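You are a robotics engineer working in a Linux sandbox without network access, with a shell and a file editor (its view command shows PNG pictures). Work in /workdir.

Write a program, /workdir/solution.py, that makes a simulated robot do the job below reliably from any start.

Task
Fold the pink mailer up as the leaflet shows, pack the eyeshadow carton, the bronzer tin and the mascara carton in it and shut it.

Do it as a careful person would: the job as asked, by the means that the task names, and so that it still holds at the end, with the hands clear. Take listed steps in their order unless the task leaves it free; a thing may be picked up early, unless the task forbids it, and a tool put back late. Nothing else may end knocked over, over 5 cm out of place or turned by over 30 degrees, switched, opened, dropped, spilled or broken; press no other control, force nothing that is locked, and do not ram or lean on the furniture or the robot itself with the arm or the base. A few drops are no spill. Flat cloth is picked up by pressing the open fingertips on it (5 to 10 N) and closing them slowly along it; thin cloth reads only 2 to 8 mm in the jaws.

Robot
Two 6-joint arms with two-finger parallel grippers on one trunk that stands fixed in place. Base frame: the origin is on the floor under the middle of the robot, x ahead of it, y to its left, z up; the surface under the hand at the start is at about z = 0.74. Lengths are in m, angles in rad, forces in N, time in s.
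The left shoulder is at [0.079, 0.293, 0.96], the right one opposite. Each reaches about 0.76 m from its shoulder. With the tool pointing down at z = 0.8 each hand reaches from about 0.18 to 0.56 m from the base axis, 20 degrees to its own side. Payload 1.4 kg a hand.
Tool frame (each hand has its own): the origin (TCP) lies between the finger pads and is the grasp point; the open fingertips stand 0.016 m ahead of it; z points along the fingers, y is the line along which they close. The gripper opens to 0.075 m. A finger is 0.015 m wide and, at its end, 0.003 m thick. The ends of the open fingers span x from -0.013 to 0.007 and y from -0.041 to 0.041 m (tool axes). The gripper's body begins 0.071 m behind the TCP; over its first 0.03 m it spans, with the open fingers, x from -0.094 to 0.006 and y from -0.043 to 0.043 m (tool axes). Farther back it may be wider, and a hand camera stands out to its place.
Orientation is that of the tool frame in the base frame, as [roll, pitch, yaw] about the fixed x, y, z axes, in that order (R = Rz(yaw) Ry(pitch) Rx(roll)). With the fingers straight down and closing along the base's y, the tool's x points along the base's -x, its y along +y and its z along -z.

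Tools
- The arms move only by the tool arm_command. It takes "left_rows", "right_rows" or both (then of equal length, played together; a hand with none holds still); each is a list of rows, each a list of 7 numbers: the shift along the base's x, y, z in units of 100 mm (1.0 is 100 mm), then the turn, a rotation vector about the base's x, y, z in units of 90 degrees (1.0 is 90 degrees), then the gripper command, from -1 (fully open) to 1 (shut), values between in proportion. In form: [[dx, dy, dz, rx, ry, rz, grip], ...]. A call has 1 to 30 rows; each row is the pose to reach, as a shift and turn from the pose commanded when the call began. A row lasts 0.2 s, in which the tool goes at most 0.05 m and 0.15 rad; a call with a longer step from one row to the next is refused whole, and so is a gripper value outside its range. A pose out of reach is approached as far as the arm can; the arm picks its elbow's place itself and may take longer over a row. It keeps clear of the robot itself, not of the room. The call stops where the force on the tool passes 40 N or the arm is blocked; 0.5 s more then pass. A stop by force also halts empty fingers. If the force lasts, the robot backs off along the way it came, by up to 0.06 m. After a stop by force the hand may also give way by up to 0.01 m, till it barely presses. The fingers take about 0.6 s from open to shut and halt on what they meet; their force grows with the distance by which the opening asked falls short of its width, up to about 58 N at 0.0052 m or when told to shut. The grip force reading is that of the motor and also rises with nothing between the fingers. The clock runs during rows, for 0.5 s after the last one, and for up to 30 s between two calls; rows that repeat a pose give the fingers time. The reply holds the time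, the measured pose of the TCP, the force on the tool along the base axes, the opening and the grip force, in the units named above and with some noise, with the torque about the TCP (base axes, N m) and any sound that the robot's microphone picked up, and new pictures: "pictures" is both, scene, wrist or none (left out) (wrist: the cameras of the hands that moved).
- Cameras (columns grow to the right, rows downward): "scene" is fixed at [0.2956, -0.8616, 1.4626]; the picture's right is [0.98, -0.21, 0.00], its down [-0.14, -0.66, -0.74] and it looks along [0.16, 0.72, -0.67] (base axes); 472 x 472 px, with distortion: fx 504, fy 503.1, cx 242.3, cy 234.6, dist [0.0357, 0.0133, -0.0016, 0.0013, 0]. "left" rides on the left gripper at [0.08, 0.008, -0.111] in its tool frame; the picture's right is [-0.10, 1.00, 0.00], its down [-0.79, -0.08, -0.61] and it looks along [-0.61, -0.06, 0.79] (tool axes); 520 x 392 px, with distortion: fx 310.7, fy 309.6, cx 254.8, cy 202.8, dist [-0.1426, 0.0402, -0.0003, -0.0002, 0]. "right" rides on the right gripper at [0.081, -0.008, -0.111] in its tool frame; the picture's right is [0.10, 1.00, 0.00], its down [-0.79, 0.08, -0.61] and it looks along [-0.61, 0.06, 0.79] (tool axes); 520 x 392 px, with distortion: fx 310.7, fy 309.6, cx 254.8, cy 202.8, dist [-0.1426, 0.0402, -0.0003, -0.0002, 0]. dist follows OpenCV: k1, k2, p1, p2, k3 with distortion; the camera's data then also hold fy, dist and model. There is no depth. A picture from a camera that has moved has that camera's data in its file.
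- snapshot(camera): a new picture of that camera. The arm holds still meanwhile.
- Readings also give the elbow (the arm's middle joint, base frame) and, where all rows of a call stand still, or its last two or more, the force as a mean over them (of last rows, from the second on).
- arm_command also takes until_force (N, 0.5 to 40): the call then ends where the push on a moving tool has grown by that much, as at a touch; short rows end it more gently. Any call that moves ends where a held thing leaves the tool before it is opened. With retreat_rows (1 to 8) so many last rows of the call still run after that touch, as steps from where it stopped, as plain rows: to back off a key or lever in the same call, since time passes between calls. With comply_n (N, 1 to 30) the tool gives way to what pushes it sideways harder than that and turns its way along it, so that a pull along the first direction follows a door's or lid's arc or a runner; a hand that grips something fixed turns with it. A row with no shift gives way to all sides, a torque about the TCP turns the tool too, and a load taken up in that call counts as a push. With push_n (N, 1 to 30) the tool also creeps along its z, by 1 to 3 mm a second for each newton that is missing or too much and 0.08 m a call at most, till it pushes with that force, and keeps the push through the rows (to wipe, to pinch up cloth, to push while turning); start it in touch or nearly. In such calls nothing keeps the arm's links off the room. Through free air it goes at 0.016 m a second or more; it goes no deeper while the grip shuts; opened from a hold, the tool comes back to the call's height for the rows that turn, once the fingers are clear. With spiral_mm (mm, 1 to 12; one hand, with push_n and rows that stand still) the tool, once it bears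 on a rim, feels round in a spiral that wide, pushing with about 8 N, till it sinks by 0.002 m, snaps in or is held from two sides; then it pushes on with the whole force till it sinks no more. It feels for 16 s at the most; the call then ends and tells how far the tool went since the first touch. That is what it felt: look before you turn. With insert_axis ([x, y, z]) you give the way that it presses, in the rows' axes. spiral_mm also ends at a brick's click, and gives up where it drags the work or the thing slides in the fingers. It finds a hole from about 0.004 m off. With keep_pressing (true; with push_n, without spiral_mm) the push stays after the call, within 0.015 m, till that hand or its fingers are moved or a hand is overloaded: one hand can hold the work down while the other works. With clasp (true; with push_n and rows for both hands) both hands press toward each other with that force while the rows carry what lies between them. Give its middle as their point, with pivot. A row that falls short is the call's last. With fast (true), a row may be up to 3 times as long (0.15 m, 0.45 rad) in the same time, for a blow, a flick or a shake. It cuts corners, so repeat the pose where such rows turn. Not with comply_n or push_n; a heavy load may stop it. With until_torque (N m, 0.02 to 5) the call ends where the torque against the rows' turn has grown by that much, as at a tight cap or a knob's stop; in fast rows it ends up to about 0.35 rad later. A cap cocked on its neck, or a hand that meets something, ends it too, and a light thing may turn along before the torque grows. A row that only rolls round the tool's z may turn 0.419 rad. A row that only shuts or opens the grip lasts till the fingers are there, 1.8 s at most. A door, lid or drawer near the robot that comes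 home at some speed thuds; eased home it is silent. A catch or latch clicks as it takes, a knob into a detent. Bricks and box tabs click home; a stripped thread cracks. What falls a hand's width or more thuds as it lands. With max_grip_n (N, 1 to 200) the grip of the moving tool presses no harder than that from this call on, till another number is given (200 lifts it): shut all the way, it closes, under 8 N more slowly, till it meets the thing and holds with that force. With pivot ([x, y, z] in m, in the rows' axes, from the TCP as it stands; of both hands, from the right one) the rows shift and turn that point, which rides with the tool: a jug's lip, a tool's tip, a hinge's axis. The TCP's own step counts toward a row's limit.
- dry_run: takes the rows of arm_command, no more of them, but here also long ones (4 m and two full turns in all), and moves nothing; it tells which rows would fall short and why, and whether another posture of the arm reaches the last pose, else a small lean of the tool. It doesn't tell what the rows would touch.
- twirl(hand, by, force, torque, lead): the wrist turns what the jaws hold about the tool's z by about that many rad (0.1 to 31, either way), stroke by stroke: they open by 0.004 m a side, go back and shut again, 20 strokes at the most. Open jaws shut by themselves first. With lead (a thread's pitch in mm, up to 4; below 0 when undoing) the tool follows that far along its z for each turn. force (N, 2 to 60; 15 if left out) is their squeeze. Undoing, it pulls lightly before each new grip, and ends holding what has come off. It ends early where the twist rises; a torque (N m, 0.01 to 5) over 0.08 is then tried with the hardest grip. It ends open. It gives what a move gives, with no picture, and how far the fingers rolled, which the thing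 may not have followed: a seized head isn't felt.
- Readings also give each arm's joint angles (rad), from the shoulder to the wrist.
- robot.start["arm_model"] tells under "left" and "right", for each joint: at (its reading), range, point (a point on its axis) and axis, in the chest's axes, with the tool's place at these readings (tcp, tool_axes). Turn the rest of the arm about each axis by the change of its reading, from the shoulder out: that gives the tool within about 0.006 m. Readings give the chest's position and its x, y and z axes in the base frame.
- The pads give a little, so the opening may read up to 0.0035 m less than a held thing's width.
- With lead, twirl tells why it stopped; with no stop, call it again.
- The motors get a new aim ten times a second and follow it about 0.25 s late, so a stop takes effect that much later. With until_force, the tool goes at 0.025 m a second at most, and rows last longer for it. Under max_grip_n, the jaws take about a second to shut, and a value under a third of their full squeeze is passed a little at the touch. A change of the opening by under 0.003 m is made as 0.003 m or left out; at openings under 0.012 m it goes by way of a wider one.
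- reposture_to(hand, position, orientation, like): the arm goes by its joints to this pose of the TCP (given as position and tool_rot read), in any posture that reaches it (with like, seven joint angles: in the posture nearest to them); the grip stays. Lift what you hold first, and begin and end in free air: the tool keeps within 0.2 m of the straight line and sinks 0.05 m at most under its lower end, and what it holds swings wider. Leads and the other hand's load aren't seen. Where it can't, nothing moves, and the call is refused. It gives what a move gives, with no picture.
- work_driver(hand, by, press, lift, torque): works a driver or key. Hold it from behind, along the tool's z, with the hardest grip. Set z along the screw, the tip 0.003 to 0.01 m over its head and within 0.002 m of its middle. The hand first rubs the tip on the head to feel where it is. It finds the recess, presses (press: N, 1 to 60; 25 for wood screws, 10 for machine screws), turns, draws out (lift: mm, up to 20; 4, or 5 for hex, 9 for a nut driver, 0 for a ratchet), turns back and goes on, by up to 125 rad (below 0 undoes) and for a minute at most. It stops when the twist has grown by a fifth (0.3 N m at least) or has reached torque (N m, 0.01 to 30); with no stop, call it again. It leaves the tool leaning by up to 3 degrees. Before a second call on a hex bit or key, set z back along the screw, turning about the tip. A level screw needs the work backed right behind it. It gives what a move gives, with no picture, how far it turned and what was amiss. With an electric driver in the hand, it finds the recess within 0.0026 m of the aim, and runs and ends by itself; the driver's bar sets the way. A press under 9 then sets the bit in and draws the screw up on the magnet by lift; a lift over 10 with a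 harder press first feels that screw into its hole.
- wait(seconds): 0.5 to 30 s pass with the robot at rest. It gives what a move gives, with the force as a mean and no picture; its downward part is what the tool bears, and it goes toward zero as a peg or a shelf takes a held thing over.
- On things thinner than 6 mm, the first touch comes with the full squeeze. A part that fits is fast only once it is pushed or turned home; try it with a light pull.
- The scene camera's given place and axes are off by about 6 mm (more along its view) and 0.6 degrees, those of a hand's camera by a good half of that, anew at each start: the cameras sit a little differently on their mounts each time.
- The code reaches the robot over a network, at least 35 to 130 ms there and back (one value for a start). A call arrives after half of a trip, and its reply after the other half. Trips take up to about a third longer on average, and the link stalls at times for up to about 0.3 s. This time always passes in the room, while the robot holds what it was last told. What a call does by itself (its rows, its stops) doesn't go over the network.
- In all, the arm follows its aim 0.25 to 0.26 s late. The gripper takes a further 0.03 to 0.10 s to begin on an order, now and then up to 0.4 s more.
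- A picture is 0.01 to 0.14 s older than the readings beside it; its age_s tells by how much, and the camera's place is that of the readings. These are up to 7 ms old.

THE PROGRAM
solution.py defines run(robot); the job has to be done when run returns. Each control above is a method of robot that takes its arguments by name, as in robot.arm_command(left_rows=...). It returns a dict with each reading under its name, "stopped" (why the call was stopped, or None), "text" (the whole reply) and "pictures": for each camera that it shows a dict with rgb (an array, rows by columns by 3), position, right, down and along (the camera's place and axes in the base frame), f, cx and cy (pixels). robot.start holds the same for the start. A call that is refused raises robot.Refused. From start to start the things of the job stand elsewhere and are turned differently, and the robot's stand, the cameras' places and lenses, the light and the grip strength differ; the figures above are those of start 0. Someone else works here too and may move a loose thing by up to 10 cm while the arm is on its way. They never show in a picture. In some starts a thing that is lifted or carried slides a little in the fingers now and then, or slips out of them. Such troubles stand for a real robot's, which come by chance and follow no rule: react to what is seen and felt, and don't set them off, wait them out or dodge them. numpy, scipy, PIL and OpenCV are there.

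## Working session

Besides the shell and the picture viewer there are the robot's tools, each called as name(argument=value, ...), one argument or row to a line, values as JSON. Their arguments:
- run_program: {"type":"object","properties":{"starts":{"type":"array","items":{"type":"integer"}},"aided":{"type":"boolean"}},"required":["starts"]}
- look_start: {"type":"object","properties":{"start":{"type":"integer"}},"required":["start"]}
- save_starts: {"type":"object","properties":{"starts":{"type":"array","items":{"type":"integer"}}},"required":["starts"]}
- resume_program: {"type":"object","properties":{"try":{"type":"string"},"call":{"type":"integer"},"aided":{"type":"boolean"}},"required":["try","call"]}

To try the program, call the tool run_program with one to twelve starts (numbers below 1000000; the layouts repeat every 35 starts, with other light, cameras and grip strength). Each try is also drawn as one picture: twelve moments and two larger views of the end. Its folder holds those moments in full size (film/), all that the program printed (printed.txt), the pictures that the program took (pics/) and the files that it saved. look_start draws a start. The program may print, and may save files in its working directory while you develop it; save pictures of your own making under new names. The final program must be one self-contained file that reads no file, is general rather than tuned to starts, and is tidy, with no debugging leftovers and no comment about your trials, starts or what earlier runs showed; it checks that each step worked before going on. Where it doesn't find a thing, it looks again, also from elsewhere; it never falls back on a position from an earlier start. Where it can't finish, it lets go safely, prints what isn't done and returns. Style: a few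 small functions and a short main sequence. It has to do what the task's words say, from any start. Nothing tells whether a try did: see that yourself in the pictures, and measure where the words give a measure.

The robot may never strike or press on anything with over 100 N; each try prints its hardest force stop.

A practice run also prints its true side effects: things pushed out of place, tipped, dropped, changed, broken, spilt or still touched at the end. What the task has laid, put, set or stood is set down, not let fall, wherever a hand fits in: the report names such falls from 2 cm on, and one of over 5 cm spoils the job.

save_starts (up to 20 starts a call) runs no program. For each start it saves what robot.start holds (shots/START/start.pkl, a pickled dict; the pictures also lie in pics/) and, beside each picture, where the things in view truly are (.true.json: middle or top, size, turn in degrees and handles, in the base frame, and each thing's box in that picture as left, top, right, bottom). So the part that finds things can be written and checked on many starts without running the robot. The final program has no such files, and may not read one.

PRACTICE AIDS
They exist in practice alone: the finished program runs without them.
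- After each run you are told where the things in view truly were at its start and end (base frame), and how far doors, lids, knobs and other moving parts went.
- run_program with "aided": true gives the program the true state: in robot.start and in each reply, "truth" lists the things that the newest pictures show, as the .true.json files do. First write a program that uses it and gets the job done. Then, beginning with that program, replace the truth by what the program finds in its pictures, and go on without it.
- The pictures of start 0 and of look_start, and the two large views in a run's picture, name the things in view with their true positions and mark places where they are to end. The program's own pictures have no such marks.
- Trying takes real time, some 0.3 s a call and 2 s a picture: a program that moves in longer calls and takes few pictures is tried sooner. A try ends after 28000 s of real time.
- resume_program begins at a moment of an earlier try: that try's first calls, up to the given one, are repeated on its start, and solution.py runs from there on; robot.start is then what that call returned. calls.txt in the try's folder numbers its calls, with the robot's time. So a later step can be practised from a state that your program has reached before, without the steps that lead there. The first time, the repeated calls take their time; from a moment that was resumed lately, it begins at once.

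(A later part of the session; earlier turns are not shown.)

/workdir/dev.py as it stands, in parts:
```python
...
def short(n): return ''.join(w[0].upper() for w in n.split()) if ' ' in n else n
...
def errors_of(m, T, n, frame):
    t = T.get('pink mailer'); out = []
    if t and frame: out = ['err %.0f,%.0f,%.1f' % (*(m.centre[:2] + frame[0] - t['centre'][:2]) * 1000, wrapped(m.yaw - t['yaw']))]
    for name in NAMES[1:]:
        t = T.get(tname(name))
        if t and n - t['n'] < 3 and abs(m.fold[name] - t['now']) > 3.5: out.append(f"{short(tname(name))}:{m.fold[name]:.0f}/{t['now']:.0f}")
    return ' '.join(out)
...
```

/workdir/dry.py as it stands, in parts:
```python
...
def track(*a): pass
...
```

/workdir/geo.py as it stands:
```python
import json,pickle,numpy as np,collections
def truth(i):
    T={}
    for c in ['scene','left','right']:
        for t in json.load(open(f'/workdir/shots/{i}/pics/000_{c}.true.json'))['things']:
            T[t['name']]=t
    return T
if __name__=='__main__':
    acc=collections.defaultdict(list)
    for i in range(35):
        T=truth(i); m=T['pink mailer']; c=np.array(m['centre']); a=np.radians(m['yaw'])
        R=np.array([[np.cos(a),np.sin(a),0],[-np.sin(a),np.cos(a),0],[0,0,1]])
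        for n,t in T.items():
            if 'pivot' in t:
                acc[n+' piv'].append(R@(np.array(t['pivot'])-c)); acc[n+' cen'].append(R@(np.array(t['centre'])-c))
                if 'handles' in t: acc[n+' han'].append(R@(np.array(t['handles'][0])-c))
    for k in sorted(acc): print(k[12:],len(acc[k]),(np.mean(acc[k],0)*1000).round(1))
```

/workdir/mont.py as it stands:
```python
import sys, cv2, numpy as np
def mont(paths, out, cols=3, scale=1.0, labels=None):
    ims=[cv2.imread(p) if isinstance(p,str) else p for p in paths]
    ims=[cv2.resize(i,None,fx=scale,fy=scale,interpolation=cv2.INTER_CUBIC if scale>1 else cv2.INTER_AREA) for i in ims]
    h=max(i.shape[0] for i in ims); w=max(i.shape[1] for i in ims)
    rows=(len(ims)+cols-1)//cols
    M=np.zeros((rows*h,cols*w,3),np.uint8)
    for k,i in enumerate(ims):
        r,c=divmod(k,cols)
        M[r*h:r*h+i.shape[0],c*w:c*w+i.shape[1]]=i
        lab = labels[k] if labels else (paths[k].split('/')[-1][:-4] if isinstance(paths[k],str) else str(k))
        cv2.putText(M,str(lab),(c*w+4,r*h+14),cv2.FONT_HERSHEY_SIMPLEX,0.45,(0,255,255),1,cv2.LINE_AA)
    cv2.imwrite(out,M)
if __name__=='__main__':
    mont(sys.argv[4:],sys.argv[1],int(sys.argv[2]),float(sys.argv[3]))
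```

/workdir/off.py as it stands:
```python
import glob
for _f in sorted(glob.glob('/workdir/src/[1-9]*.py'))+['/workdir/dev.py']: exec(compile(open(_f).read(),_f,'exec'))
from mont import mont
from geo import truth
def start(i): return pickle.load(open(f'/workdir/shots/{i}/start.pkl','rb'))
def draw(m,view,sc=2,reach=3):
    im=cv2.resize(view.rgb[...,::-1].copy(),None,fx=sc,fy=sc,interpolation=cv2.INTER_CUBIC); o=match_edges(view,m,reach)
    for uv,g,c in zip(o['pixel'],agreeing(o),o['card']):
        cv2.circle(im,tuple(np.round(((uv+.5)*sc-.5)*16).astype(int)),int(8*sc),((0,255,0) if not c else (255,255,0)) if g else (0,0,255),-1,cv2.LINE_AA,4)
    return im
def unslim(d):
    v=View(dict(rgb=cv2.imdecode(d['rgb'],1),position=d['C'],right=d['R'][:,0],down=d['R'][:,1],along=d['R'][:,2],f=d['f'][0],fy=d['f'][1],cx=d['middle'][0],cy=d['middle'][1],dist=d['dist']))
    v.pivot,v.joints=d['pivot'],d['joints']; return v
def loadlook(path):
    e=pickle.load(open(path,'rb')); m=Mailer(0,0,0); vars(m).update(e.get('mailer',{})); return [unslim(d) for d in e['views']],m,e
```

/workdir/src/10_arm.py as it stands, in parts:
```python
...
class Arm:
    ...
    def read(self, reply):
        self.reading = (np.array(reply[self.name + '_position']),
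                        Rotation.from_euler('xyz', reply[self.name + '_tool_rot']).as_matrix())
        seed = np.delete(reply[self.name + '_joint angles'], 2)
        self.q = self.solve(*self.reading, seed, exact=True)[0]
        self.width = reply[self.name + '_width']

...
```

run_program(
  starts=[19,0],
  aided=true,
)

```text
start 19: the program ran to its end; ended at 142 s after 96 calls; force stops 0; side effects: none; picture: runs/062_start19/film.png
truly, at the start (base frame, m): pink mailer middle [0.379, -0.035, 0.741], turned -87.0 degrees; eyeshadow carton middle [0.289, 0.272, 0.748], turned 73.0 degrees; pink mailer inside top [0.383, -0.035, 0.743], turned -87.0 degrees; bronzer tin middle [0.4, 0.297, 0.748], turned -75.0 degrees; mascara carton middle [0.331, -0.357, 0.749], turned -54.0 degrees; pink mailer right front ear middle [0.295, -0.16, 0.741], turned to -0.0 degrees (shut 90.0, open 0.0); pink mailer left front ear middle [0.283, 0.08, 0.741], turned to -0.0 degrees (shut 90.0, open 0.0); pink mailer left wall top middle [0.37, 0.137, 0.741], turned to 0.0 degrees (shut 90.0, open 0.0); pink mailer left outer wall middle [0.372, 0.099, 0.741], turned to -0.0 degrees (shut 90.0, open 0.0); pink mailer left inner wall middle [0.368, 0.176, 0.741], turned to 0.0 degrees (shut 90.0, open 0.0); pink mailer right outer wall middle [0.386, -0.169, 0.741], turned to -0.0 degrees (shut 90.0, open 0.0); pink mailer front wall middle [0.288, -0.04, 0.741], turned to 0.0 degrees (shut 90.0, open 0.0); pink mailer right wall top middle [0.388, -0.208, 0.741], turned to 0.0 degrees (shut 90.0, open 0.0); pink mailer right inner wall middle [0.39, -0.246, 0.741], turned to 0.0 degrees (shut 90.0, open 0.0); pink mailer left back ear middle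 [0.464, 0.089, 0.741], turned to 0.0 degrees (shut 90.0, open 0.0); pink mailer right back ear middle [0.476, -0.15, 0.741], turned to 0.0 degrees (shut 90.0, open 0.0)
truly, at the end (base frame, m): pink mailer middle [0.379, -0.035, 0.741], turned -87.0 degrees; eyeshadow carton middle [0.289, 0.272, 0.748], turned 73.0 degrees; pink mailer inside top [0.383, -0.035, 0.743], turned -87.0 degrees; bronzer tin middle [0.4, 0.297, 0.748], turned -75.0 degrees; mascara carton middle [0.331, -0.357, 0.749], turned -54.0 degrees; pink mailer right back ear middle [0.476, -0.15, 0.741], turned to 0.0 degrees (shut 90.0, open 0.0); pink mailer right inner wall middle [0.39, -0.246, 0.741], turned to 0.0 degrees (shut 90.0, open 0.0); pink mailer right wall top middle [0.388, -0.208, 0.741], turned to 0.0 degrees (shut 90.0, open 0.0); pink mailer right lid wing middle [0.567, -0.139, 0.741], turned to 0.0 degrees (shut 90.0, open 0.0); pink mailer right outer wall middle [0.386, -0.169, 0.741], turned to -0.0 degrees (shut 90.0, open 0.0); pink mailer left inner wall middle [0.368, 0.176, 0.741], turned to 0.0 degrees (shut 90.0, open 0.0); pink mailer left wall top middle [0.37, 0.137, 0.741], turned to 0.0 degrees (shut 90.0, open 0.0); pink mailer left outer wall middle [0.372, 0.099, 0.741], turned to -0.0 degrees (shut 90.0, open 0.0); pink mailer left front ear middle [0.283, 0.08, 0.741], turned to -0.0 degrees (shut 90.0, open 0.0); pink mailer back wall middle [0.471, -0.03, 0.741], turned to -0.0 degrees (shut 90.0, open 0.0); pink mailer right front ear middle [0.295, -0.16, 0.741], turned to -0.0 degrees (shut 90.0, open 0.0)
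truly, parts that move: pink mailer right front ear turns from 90 (shut) to 0 (open) degrees: -0 at the start, -0 to -0 on the way, -0 at the end; pink mailer left front ear turns from 90 (shut) to 0 (open) degrees: -0 at the start, -0 to -0 on the way, -0 at the end; pink mailer left wall top turns from 90 (shut) to 0 (open) degrees: 0 at the start, 0 to 0 on the way, 0 at the end; pink mailer left outer wall turns from 90 (shut) to 0 (open) degrees: -0 at the start, -0 to -0 on the way, -0 at the end; pink mailer left inner wall turns from 90 (shut) to 0 (open) degrees: 0 at the start, 0 to 0 on the way, 0 at the end; pink mailer right outer wall turns from 90 (shut) to 0 (open) degrees: -0 at the start, -0 to -0 on the way, -0 at the end; pink mailer front wall turns from 90 (shut) to 0 (open) degrees: 0 at the start, 0 to 0 on the way, 0 at the end; pink mailer right wall top turns from 90 (shut) to 0 (open) degrees: 0 at the start, 0 to 0 on the way, 0 at the end
[s0 call 53 t=74]
FAILED making room for the blank the mascara carton is not found

start 0: the program ran to its end; ended at 236 s after 135 calls; force stops 0; side effects: none; picture: runs/062_start0/film.png
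truly, at the start (base frame, m): pink mailer middle [0.478, -0.037, 0.741], turned -151.0 degrees; eyeshadow carton middle [0.379, 0.263, 0.748], turned 55.0 degrees; pink mailer inside top [0.479, -0.041, 0.743], turned -151.0 degrees; bronzer tin middle [0.537, 0.27, 0.748], turned 6.0 degrees; mascara carton middle [0.432, -0.478, 0.749], turned 160.0 degrees; pink mailer right inner wall middle [0.294, -0.141, 0.741], turned to -0.0 degrees (shut 90.0, open 0.0); pink mailer right wall top middle [0.327, -0.122, 0.741], turned to -0.0 degrees (shut 90.0, open 0.0); pink mailer right outer wall middle [0.361, -0.103, 0.741], turned to -0.0 degrees (shut 90.0, open 0.0); pink mailer front wall middle [0.432, 0.043, 0.741], turned to 0.0 degrees (shut 90.0, open 0.0); pink mailer right back ear middle [0.418, -0.175, 0.741], turned to 0.0 degrees (shut 90.0, open 0.0); pink mailer right front ear middle [0.328, -0.017, 0.741], turned to -0.0 degrees (shut 90.0, open 0.0); pink mailer left front ear middle [0.538, 0.101, 0.741], turned to -0.0 degrees (shut 90.0, open 0.0); pink mailer right lid wing middle [0.468, -0.252, 0.741], turned to 0.0 degrees (shut 90.0, open 0.0); pink mailer back wall middle [0.523, -0.117, 0.741], turned to -0.0 degrees (shut 90.0, open 0.0); pink mailer left outer wall middle [0.594, 0.029, 0.741], turned to -0.0 degrees (shut 90.0, open 0.0); pink mailer lid middle [0.567, -0.196, 0.741], turned to -0.0 degrees (shut 90.0, open 0.0)
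truly, at the end (base frame, m): pink mailer middle [0.391, 0.014, 0.742], turned -124.0 degrees; eyeshadow carton middle [0.367, 0.381, 0.748], turned 1.0 degrees; pink mailer inside top [0.394, 0.012, 0.743], turned -124.0 degrees; bronzer tin middle [0.537, 0.27, 0.748], turned 6.0 degrees; mascara carton middle [0.432, -0.478, 0.749], turned 160.0 degrees; pink mailer right inner wall middle [0.272, -0.16, 0.742], turned to 0.0 degrees (shut 90.0, open 0.0); pink mailer right wall top middle [0.294, -0.129, 0.742], turned to 0.0 degrees (shut 90.0, open 0.0); pink mailer left front ear middle [0.384, 0.164, 0.742], turned to 0.0 degrees (shut 90.0, open 0.0); pink mailer right back ear middle [0.398, -0.136, 0.742], turned to 0.1 degrees (shut 90.0, open 0.0); pink mailer right outer wall middle [0.316, -0.097, 0.742], turned to 0.0 degrees (shut 90.0, open 0.0); pink mailer right lid wing middle [0.478, -0.182, 0.742], turned to 0.1 degrees (shut 90.0, open 0.0); pink mailer front wall middle [0.315, 0.066, 0.742], turned to 0.0 degrees (shut 90.0, open 0.0); pink mailer left wall top middle [0.488, 0.157, 0.742], turned to -0.0 degrees (shut 90.0, open 0.0); pink mailer right front ear middle [0.248, -0.034, 0.742], turned to 0.0 degrees (shut 90.0, open 0.0); pink mailer left outer wall middle [0.466, 0.125, 0.742], turned to 0.0 degrees (shut 90.0, open 0.0); pink mailer left inner wall middle [0.51, 0.189, 0.742], turned to 0.0 degrees (shut 90.0, open 0.0)
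truly, parts that move: pink mailer right inner wall turns from 90 (shut) to 0 (open) degrees: -0 at the start, -0 to -0 on the way, 0 at the end; pink mailer right wall top turns from 90 (shut) to 0 (open) degrees: -0 at the start, -0 to -0 on the way, 0 at the end; pink mailer right outer wall turns from 90 (shut) to 0 (open) degrees: -0 at the start, -0 to -0 on the way, 0 at the end; pink mailer front wall turns from 90 (shut) to 0 (open) degrees: 0 at the start, 0 to 0 on the way, 0 at the end; pink mailer right back ear turns from 90 (shut) to 0 (open) degrees: 0 at the start, 0 to 0.1 on the way, 0.1 at the end; pink mailer right front ear turns from 90 (shut) to 0 (open) degrees: -0 at the start, -0 to -0 on the way, 0 at the end; pink mailer left front ear turns from 90 (shut) to 0 (open) degrees: -0 at the start, -0 to -0 on the way, 0 at the end; pink mailer right lid wing turns from 90 (shut) to 0 (open) degrees: 0 at the start, 0 to 0.1 on the way, 0.1 at the end
[s0 call 53 t=73]
[s1 call 77 t=112]
FAILED the front wall it has not worked in several tries
```

```bash
cd /workdir; cat runs/062_start19/log.txt | cut -c1-200; cat runs/062_start0/log.txt | cut -c1-220; cat > sv.py <<'EOF'
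# montage of logged views: python3 sv.py run glob [cols scale]
import sys; exec(open('/workdir/off.py').read())
fs=[f for g in sys.argv[2].split(',') for f in sorted(glob.glob(f'runs/{sys.argv[1]}/{g}.pkl'))]; ims=[]; labs=[]
for f in fs:
    vs,m,e=loadlook(f)
    if 'creases' in e: track(m,vs,e['creases']); print(f[-8:-4],'%.0f,%.0f,%.1f'%(*m.centre[:2]*1000,m.yaw),errors_of(m,e['truth'],e['n'],e['frame']),{short(k):round(m.fold[k]) for k in m.loose})
    for v in vs:
        ims.append(draw(m,v,1) if 'creases' in e else v.rgb[...,::-1]); labs.append(f.split('/')[-1][:-4]+' '+str(e.get('item',''))[:4]+(' %.1f'%(e['best'][0]*1000) if 'best' in e else ''))
mont(ims,'tmp/a.png',int(sys.argv[3]) if len(sys.argv)>3 else 3,float(sys.argv[4]) if len(sys.argv)>4 else .8,labs)
EOF
python3 sv.py 062_start19 'sight00[14-9]' 4 .6
```

```text
53 misfit [2 2 1 1 2 3 2 2 1 2 2 2 2 2 1 2 4 3 2 2 2 2 2] @379,-35,0,-87,0 eyes=289,272,8,73,0 bron=400,297,8,-75,0 masc=331,-357,9,-54,0
frame (array([0.0124714 , 0.00107127]), np.float64(0.17457952530115506))
foot 0.7080000000000007
# making room for the blank
FAILED the mascara carton is not found
53 misfit [3 3 2 2 1 3 3 1 2 3 2 2 2 2 1 2 2 3 2 1 1 2] @478,-37,0,-151,0 eyes=379,263,8,55,0 bron=537,270,8,6,0 masc=432,-478,9,160,0
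frame (array([0.00696207, 0.01156524]), np.float64(0.6206457984272333))
foot 0.8440000000000009
# making room for the blank
58 items [ 418. -487.  158.] [380. 251.  55.] [536. 255. 171.] 
65 picked eyeshadow carton w51.2 h1.9 eyes=378,263,32,55,0
67 set eyeshadow carton w51.2 e[-6. -1.  4.] eyes=367,381,8,1,0
74 items [ 418. -488.  158.] [370. 369. 180.] [536. 255.  66.] 
77 == 470,-48,-151 err -1,1,-0.5 | 
# the front wall
85 == 407,4,-135 err 1,2,-1.0 | @413,14,1,-134,0
92 == 401,5,-132 err 1,1,-1.3 | @407,15,1,-131,0
99 == 395,5,-130 err 0,2,-1.0 | @402,15,1,-129,0
106 == 392,5,-128 err 1,1,-1.5 | @398,15,1,-127,0
113 == 389,5,-127 err 1,2,-1.2 | @395,14,1,-126,0
120 == 387,5,-126 err 1,2,-1.2 | @393,14,1,-125,0
127 == 385,4,-125 err 1,2,-1.3 | @391,14,1,-124,0
FAILED it has not worked in several tries
```

View /workdir/tmp/a.png

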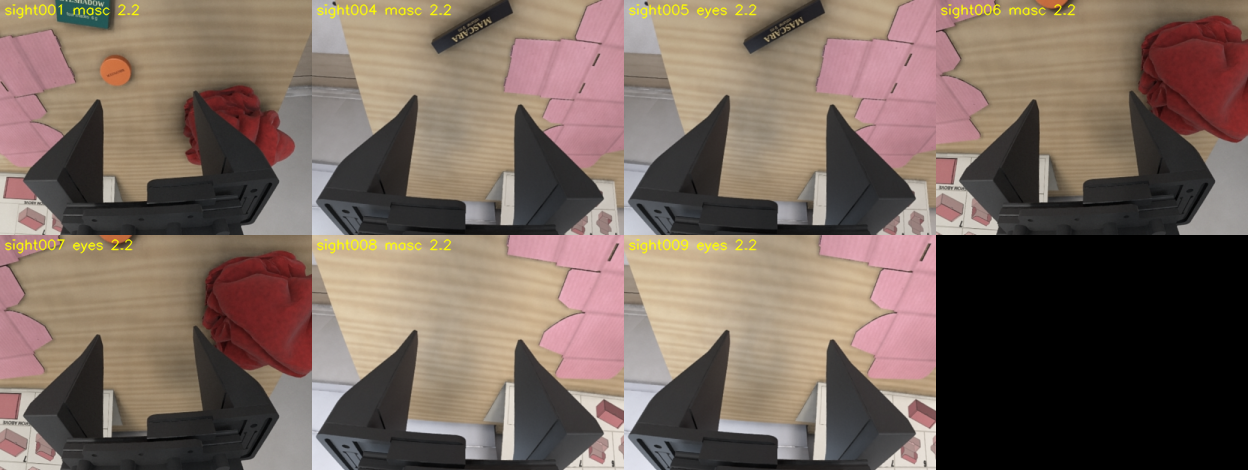

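```bash
cd /workdir; ls; wc -l src/*.py dev.py exp.py; cat mk.sh; cat exp.py
```

```text
cal1.py
cal2.py
cal3.py
dbg.py
dev.py
dry.py
exp.py
geo.py
geom.py
kin.py
lib.py
lib0.py
mk.sh
mont.py
off.py
pics
rect.py
runs
shots
solution.py
src
src_backup_061
st.py
start0
sv.py
sysid.py
t1.py
tips.py
tmp
top.py
vis.py
  299 src/10_arm.py
  140 src/20_model.py
  215 src/30_vision.py
   73 src/32_track.py
  112 src/35_travel.py
   84 src/40_calib.py
  238 src/50_fold.py
  146 src/55_sides.py
  207 src/60_items.py
  119 src/70_lid.py
   28 src/90_main.py
  127 dev.py
    2 exp.py
 1790 total
#!/bin/bash
cd /workdir; cat src/[1-9]*.py dev.py ${1:-exp.py} > solution.py; python3 -c "import solution"
def run(robot):
    go(robot)
```

```bash
cd /workdir; cat src/10_arm.py src/20_model.py
```

```text
"""Folds the pink mailer, packs the three cosmetics in it and shuts it."""
import contextlib
import copy
import re
from collections import namedtuple

import cv2
import numpy as np
from scipy.optimize import least_squares
from scipy.spatial import cKDTree
from scipy.spatial.transform import Rotation

TABLE = 0.74
UP = np.array([0.0, 0.0, 1.0])
OPEN, SHUT = 0.075, 0.0
TIP = np.array([0.001, 0.0, 0.016])  # the middle of the fingers' ends, in the tool frame


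class Trouble(Exception):
    """A step has not worked."""


class Stopped(Trouble):
    """A move has ended before its goal."""


def turn(vector):
    return cv2.Rodrigues(np.asarray(vector, float))[0]


def turn_of(R):
    return Rotation.from_matrix(R).as_rotvec()


def yawed(degrees):
    return turn(UP * np.radians(degrees))


def unit(vector):
    return np.asarray(vector, float) / np.linalg.norm(vector)


def sin(degrees):
    return np.sin(np.radians(degrees))


def cos(degrees):
    return np.cos(np.radians(degrees))


def between(x, table):
    """The row of a table at x, which is looked up in its first column."""
    table = np.array(table, float)
    return np.array([np.interp(x, table[:, 0], column) for column in table.T[1:]])


def wrapped(degrees, period=360):
    return (degrees + period / 2) % period - period / 2


def facing(fingers, camera):
    """The tool's axes, from where its fingers point and to which side its camera stands."""
    z = unit(fingers)
    y = unit(np.cross(z, camera))
    return np.array([np.cross(y, z), y, z]).T


def aimed(azimuth, tilt, camera):
    """Axes with the fingers tilted from straight down toward one azimuth, and the camera toward another."""
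    return turn(np.radians(tilt) * np.array([sin(azimuth), -cos(azimuth), 0])) @ facing(-UP, (cos(camera), sin(camera), 0))


def leaned(axes, degrees):
    """The axes, turned about the line of closing so that the fingers' flare stays behind the tips."""
    return axes @ turn([0, -np.radians(degrees), 0])


# ------------------------------------------------------------------------------ the arms

class Arm:
    """One arm. Its poses are the true ones of the fingertips; `error` tells how the readings differ from them."""

    FRICTION = np.array([0.0045, 0.013, 0.009, 0.0065, 0.0075, 0.0055])  # how far each joint trails its aim
    STIFFNESS = np.array([80, 80, 80, 10, 10, 10])  # N m for each rad
    BACKLASH = np.radians([0.18, 0.05, 0, 0, 0.05, 0])
    DROOP = np.radians([0, 0.05, 0.05, 0.5, 0.6, 0])  # for each N m
    PLAY = np.radians([0, 0, 0, 0.14, 0.1, 0])
    # joint offsets, shift and turn of the shoulder, shift and turn of the camera on its mount
    ERROR_SIZE = np.repeat([0.02, 0.05, 0.008, 0.012, 0.004, 0.008], 3)

    def __init__(self, name, start):
        model, joints = start['arm_model'][name], [0, 1, 3, 4, 5, 6]
        chest = np.array(start['chest position'])
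        self.name, self.side = name, 1 if name == 'right' else -1
        self.zero, self.range = np.array(model['at'])[joints], np.array(model['range'])[joints]
        self.points = np.array(model['point'])[joints] + chest
        self.axes = np.array([unit(model['axis'][k]) for k in joints])
        self.tcp = np.array(model['tcp']) + chest
        self.tool = turn(turn_of(np.array(model['tool_axes']).T))
        self.error = np.zeros(18)
        self.q = self.zero
        self.opening, self.load = start[name + '_width'], 0  # load: how far what it holds stands out
        self.read(start)
        self.forget_aim()
        view = View(start['pictures'][name])
        p, R = self.chain(self.q)[:2]
        self.mount = (R.T @ (view.C - p), R.T @ view.R)

    def read(self, reply):
        self.reading = (np.array(reply[self.name + '_position']),
                        Rotation.from_euler('xyz', reply[self.name + '_tool_rot']).as_matrix())
        seed = np.delete(reply[self.name + '_joint angles'], 2)
        self.q = self.solve(*self.reading, seed, exact=True)[0]
        self.width = reply[self.name + '_width']

    def forget_aim(self):
        self.aim = self.sent = self.q
        self.lead, self.push, self.commanded = np.zeros(6), np.zeros(3), self.reading

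    def chain(self, q):
        """The TCP's pose as the robot reckons it, with a point on each joint's axis, and the axes."""
        R, t, points, axes = np.eye(3), np.zeros(3), [], []
        for point, axis, angle in zip(self.points, self.axes, q - self.zero):
            points.append(R @ point + t)
            axes.append(R @ axis)
            joint = turn(axis * angle)
            t, R = t + R @ (point - joint @ point), R @ joint
        return R @ self.tcp + t, R @ self.tool, np.array(points), np.array(axes)

    def sag(self, q, load=0):
        """What the joints turn, unread, under the arm's weight and its load and in their backlash."""
        p, R, P, axes = self.chain(q)
        centres = np.array([(P[1] + P[2]) / 2, (P[2] + P[3]) / 2, P[3], P[4], p + R @ [-0.04, 0, -0.11]])
        borne = (np.arange(6)[:, None] <= [1, 2, 2, 3, 5]) * np.array([1.2, 0.9, 0.4, 0.4, 0.8])
        lever = borne @ centres - borne.sum(1)[:, None] * P
        torque = 9.81 * (axes[:, 1] * lever[:, 0] - axes[:, 0] * lever[:, 1]) - load
        return self.DROOP * torque + self.PLAY * np.tanh(20 * torque) - self.BACKLASH * self.lead / self.FRICTION

    def true_chain(self, q, error):
        p, R, points, axes = self.chain(q + error[:6])
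        tilt, shoulder = turn(error[9:12]), self.points[0]
        return shoulder + tilt @ (p + R @ TIP - shoulder) + error[6:9], tilt @ R, points, axes

    def pose(self, q=None):
        """The fingertips' pose now, or at these joint angles."""
        return self.true_chain(self.joints() if q is None else q + self.sag(q), self.error)[:2]

    def joints(self):
        """The joints' angles now, with what they give way unread."""
        behind = self.sent - self.q
        return self.q + self.sag(self.q, self.STIFFNESS * (behind - np.clip(behind, -self.FRICTION, self.FRICTION)))

    def lens(self, error):
        """The camera's place and axes, from the fingertips."""
        return self.mount[0] - TIP + error[12:15], turn(error[15:18]) @ self.mount[1]

    def camera(self, q, error):
        p, R = self.true_chain(q, error)[:2]
        place, axes = self.lens(error)
        return p + R @ place, R @ axes

    def solve(self, p, R, q, exact=False):
        """Joint angles near q for a pose of the fingertips (exact: for a reading of the TCP), and the miss."""
        for _ in range(40):
            at, now, points, axes = self.chain(q) if exact else self.true_chain(q + self.sag(q), self.error)
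            miss = np.r_[p - at, 0.2 * turn_of(R @ now.T)]
            if np.abs(miss).max() < 5e-5:
                break
            J = np.vstack([np.cross(axes, at - points).T, 0.2 * axes.T])
            step = J.T @ np.linalg.solve(J @ J.T + 1e-5 * np.eye(6), miss)
            margin = -0.1 if exact else 0.03
            q = np.clip(q + step * min(1, 0.4 / np.abs(step).max()), self.range[:, 0] + margin, self.range[:, 1] - margin)
        return q, np.linalg.norm(miss)

    def aim_at(self, q, push, at=(0, 0, 0)):
        """The joint angles to send so that the soft joints, for all their friction, come to q and push so hard."""
        p, R, points, axes = self.chain(q)
        load = np.cross(axes, p + R @ (TIP + at) - points) @ push
        self.lead = np.clip(self.lead + 8 * (q - self.aim), -self.FRICTION, self.FRICTION)
        self.aim, self.push = q, push
        return np.clip(q + self.lead + load * (1 / self.STIFFNESS + self.DROOP), *(self.range + (0.005, -0.005)).T)

    def way_to(self, goal, count):
        """So many sets of joint angles to send for a straight way to the goal."""
        (p, R), push = self.pose(self.aim), self.push
        twist, way = turn_of(goal.R @ R.T), []
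        for f in np.arange(1, count + 1) / count:
            target = p + f * (goal.p - p), turn(f * twist) @ R
            q, miss = self.solve(*target, self.aim)
            if miss > 0.012:
                raise Trouble(f"a pose is out of the {self.name} arm's reach")
            way.append(self.aim_at(q, push + f * (goal.push - push), goal.at))
        return way

    def rows_for(self, goal, step):
        p, R = self.pose(self.aim)
        far = max(np.linalg.norm(goal.p - p) / step, np.linalg.norm(turn_of(goal.R @ R.T)) / (5 * step))
        return int(far + np.linalg.norm(goal.push - self.push) / 3) + 1

    def splits_for(self, q):
        """Into how many rows the way from what was last sent to q has to be cut."""
        poses = [self.chain(each)[:2] for each in np.linspace(self.sent, q, 4)]
        return int(3 * max(max(np.linalg.norm(b[0] - a[0]) / 0.04, np.linalg.norm(turn_of(b[1] @ a[1].T)) / 0.13)
                           for a, b in zip(poses, poses[1:]))) + 1


# the fingertips' place and axes, the opening, the force with which the hand is to push, and where, from between the tips
Goal = namedtuple('Goal', 'p R opening push at', defaults=(SHUT, np.zeros(3), np.zeros(3)))


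def raised(goal, height):
    return goal._replace(p=goal.p + height * UP)


class Rig:
    """Both arms, moved along lists of goals."""

    def __init__(self, robot):
        self.robot = robot
        self.left, self.right = Arm('left', robot.start), Arm('right', robot.start)
        self.arms = (self.left, self.right)
        self.reply, self.clicks = robot.start, 0

    def other(self, arm):
        return self.left if arm is self.right else self.right

    def move(self, paths, step=0.02, **options):
        """Plays the arms' paths together, straight from goal to goal."""
        knots, heading = [], []
        for k in range(max(map(len, paths.values()))):
            goals = {arm: Goal(*path[min(k, len(path) - 1)]) for arm, path in paths.items()}
            count = max(arm.rows_for(goal, step) for arm, goal in goals.items())
            for each in zip(*(arm.way_to(goal, count) for arm, goal in goals.items())):
                knots.append({arm: (q, goal.opening) for (arm, goal), q in zip(goals.items(), each)})
                heading.append(k)
        got_to = self.follow(knots, **options)
        if got_to is not None:
            self.move({arm: path[min(heading[got_to], len(path) - 1):] for arm, path in paths.items()}, step, **options)

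    def follow(self, knots, rest=0, pictures='none', **options):
        """Sends the arms through these joint angles and openings. Returns the knot at which card slid out of the fingers."""
        rows, heading = {arm: [] for arm in knots[0]}, []
        for k, knot in enumerate(knots):
            splits = max(arm.splits_for(q) for arm, (q, _) in knot.items())
            heading += [k] * splits
            for arm, (q, opening) in knot.items():
                rows[arm] += [(*arm.chain(each)[:2], opening) for each in np.linspace(arm.sent, q, splits + 1)[1:]]
                arm.sent, arm.opening = q, opening
        heading += heading[-1:] * rest
        for first in range(0, len(heading), 30):
            fault = self.play({arm: (each + each[-1:] * rest)[first:first + 30] for arm, each in rows.items()},
                              pictures=pictures if first + 30 >= len(heading) else 'none', **options)
            if fault and 'left the tool' in fault:
                return heading[min(first + int(re.search(r'row (\d+)', fault)[1]), len(heading)) - 1]
            if fault:
                raise Stopped(fault)

    def play(self, rows, **options):
        """One call. Returns why it was stopped or refused, if it was."""
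        for arm, each in rows.items():
            p0, R0 = arm.commanded
            options[arm.name + '_rows'] = [np.r_[(p - p0) * 10, turn_of(R @ R0.T) * 2 / np.pi, 1 - 2 * w / OPEN].tolist()
                                           for p, R, w in each]
            arm.commanded = each[-1][:2]
        try:
            self.take(self.robot.arm_command(**options))
            fault = self.reply['stopped'] or next((s for s in self.reply['text'].split('\n') if 'reach' in s), None)
        except self.robot.Refused as refusal:
            fault = str(refusal)
        for arm in self.arms if fault else ():
            pressing = np.linalg.norm(arm.push) > 5
            if arm in rows or not pressing or 'passed its limit' in fault:
                if 'now the measured one' not in fault or not (arm in rows or pressing):
                    self.stand(arm)
                arm.forget_aim()
        return fault

    def stand(self, arm):
        """Makes the pose that the arm has its commanded one."""
        with contextlib.suppress(self.robot.Refused):
            self.take(self.robot.reposture_to(hand=arm.name, position=self.reply[arm.name + '_position'],
                                              orientation=self.reply[arm.name + '_tool_rot'], like=self.reply[arm.name + '_joint angles']))

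    def take(self, reply):
        self.reply = reply
        self.clicks += str(reply.get('heard')).count('click')
        for arm in self.arms:
            arm.read(reply)

    def wait(self, seconds):
        self.take(self.robot.wait(seconds=seconds))

    def view(self, arm):
        """What the arm's camera sees, from where it truly is."""
        view = View(self.robot.snapshot(camera=arm.name)['pictures'][arm.name])
        view.joints = arm.joints()
        view.C, view.R = arm.camera(view.joints, arm.error)
        view.pivot = view.C - 0.08 * view.R[:, 2]
        return view


# ------------------------------------------------------------------------------ the mailer's shape

CARD = 3.0  # The mailer's own measures are in mm: u to its right, v toward its lid, z up from the table.


class Panel:
    """A flat piece of the blank: its outline, which sides of that are cut edges, and its crease."""

    def __init__(self, parent, hinge, out, outline, cuts):
        self.parent, self.cuts = parent, cuts
        self.hinge, self.out = np.r_[hinge, 0.0], np.r_[out, 0.0]
        self.axis = np.cross(self.out, UP)
        self.outline = np.array(outline, float)
        self.mask = np.zeros((460, 520), np.uint8)
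        cv2.fillPoly(self.mask, [np.round((self.outline + (260, 140)) * 16).astype(np.int32)], 1, shift=4)


def die_cut():
    def both(half):
        return half + [(-u, v) for u, v in half[::-1] if u]

    notch = [(11, -127.2), (9.5, -121.7), (5.5, -117.7), (0, -116.2)]
    tuck = [(82.7, 237), (82.7, 282), (79.3, 292), (72, 299.6), (63, 302.3)]
    ear = [(95, 59), (142, 59), (146.2, 63), (146.2, 108.2), (123, 123), (95, 125.5)]
    wing = [(86.8, 129.3), (100, 131.2), (115, 138.8), (130, 152), (141.3, 165.8), (148.3, 177.5), (148.3, 209.5), (86.8, 231)]
    inner = [(176.1, -53), (244, -50.5), (244, -39), (244, -19), (244, 19), (244, 39), (244, 50.5), (176.1, 53)]
    panels = {
        'floor': Panel(None, (0, 0), (0, 0), both([(98.3, -56.5), (98.3, 56.5)]), []),
        'front': Panel('floor', (0, -56.5), (0, -1), both([(95, -56.5), (95, -127.2)] + notch), range(1, 9)),
        'back': Panel('floor', (0, 56.5), (0, 1), both([(95, 56.5), (95, 127.4)]), []),
        'lid': Panel('back', (0, 127.4), (0, 1), both([(86.8, 127.4), (86.8, 237)]), []),
        'flap': Panel('lid', (0, 237), (0, 1), both(tuck), range(9))}
    for side, s in (('right', 1), ('left', -1)):
        for name, parent, outline, cuts in (
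                ('outer wall', 'floor', [(98.3, -57.6), (169.4, -57.6), (169.4, 57.6), (98.3, 57.6)], [0, 2]),
                ('wall top', side + ' outer wall', [(169.4, -53), (176.1, -53), (176.1, 53), (169.4, 53)], [0, 2]),
                ('inner wall', side + ' wall top', inner, [0, 1, 3, 5, 6]),
                ('front ear', 'front', [(u, -v) for u, v in ear], [0, 2, 3, 4]),
                ('back ear', 'back', ear, [0, 2, 3, 4]),
                ('wing', 'lid', wing, range(7))):
            panels[side + ' ' + name] = Panel(parent, (s * outline[0][0], 0), (s, 0), np.multiply(outline, (s, 1)), cuts)
    return panels


PANELS = die_cut()
NAMES = list(PANELS)


def carriers(name):
    """The creases that move this panel."""
    return [] if name == 'floor' else [name] + carriers(PANELS[name].parent)


CUT, CREASE, SLOT = range(3)


def edge_points():
    """Points along all edges: panel, u, v, the way out of the card (two numbers) and the kind of edge."""
    points = []

    def line(k, a, b, out, kind):
        n = max(1, round(np.linalg.norm(b - a) / 4))
        points.extend([k, *(a + (i + 0.5) / n * (b - a)), *out, kind] for i in range(n))

    for k, panel in enumerate(PANELS.values()):
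        outline = panel.outline
        sense = np.sign(cv2.contourArea(outline.astype(np.float32), True))
        for i in panel.cuts:
            a, b = outline[i], outline[(i + 1) % len(outline)]
            line(k, a, b, sense * unit([b[1] - a[1], a[0] - b[0]]), CUT)
        if panel.parent:
            line(k, *outline[np.abs((outline - panel.hinge[:2]) @ panel.out[:2]) < 0.1], -panel.out[:2], CREASE)
    for s, t in ((1, 1), (1, -1), (-1, 1), (-1, -1)):
        slot = np.array([(89.3, 18.3), (92.7, 18.3), (92.7, 39.7), (89.3, 39.7)]) * (s, t)
        for a, b, out in ((0, 3, (s, 0)), (1, 2, (-s, 0)), (0, 1, (0, t)), (3, 2, (0, -t))):
            line(0, slot[a], slot[b], out, SLOT)
    return np.array(points)


EDGES = edge_points()
MOVED_BY = np.array([[crease in carriers(name) for crease in NAMES] for name in NAMES])
CORNERS = np.array([(k, u, v) for k, panel in enumerate(PANELS.values()) for u, v in panel.outline])
SURFACE = np.array([(k, 4 * u - 260, 4 * v - 140) for k, panel in enumerate(PANELS.values())
                    for v, u in np.argwhere(panel.mask[::4, ::4])])
MASKS = np.array([panel.mask for panel in PANELS.values()], bool)


class Mailer:
    """Where the mailer lies, and how far each of its creases is folded (degrees)."""

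    def __init__(self, x, y, yaw):
        self.centre, self.R = np.array([x, y, TABLE]), yawed(yaw)
        self.fold = dict.fromkeys(NAMES, 0.0)
        self.loose = set()  # the creases that may give a little at any time

    @property
    def yaw(self):
        return np.degrees(np.arctan2(self.R[1, 0], self.R[0, 0]))

    def folded(self, angles):
        other = copy.deepcopy(self)
        other.fold.update(angles)
        return other

    def shifted(self, uvz):
        other = copy.deepcopy(self)
        other.centre = self.world(uvz)
        return other

    def laid(self, x, y, yaw):
        other = copy.deepcopy(self)
        other.centre, other.R = np.array([x, y, TABLE]), yawed(yaw)
        return other

    def world(self, uvz):
        return self.centre + np.asarray(uvz) @ self.R.T / 1000

    def local(self, point):
        return (point - self.centre) @ self.R * 1000

    def frames(self):
        """Each panel's turn and shift: from a point of the flat blank's middle plane (m) to the room."""
        frames = {'floor': (self.R, self.world([0, 0, CARD / 2]))}
        for name, panel in list(PANELS.items())[1:]:
            R, t = frames[panel.parent]
            bend, hinge = turn(panel.axis * np.radians(self.fold[name])), panel.hinge / 1000
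            frames[name] = (R @ bend, t + R @ (hinge - bend @ hinge))
        return tuple(np.array(each) for each in zip(*frames.values()))

    def on(self, name, uvz):
        """Where a point of the flat blank has got to with its panel."""
        R, t = (each[NAMES.index(name)] for each in self.frames())
        return t + np.asarray(uvz) @ R.T / 1000

    def surface(self, points=SURFACE):
        """Points all over the card, or those given by panel, u and v."""
        R, t = (each[points[:, 0].astype(int)] for each in self.frames())
        return t + np.einsum('nij,nj->ni', R[:, :, :2], points[:, 1:]) / 1000
```

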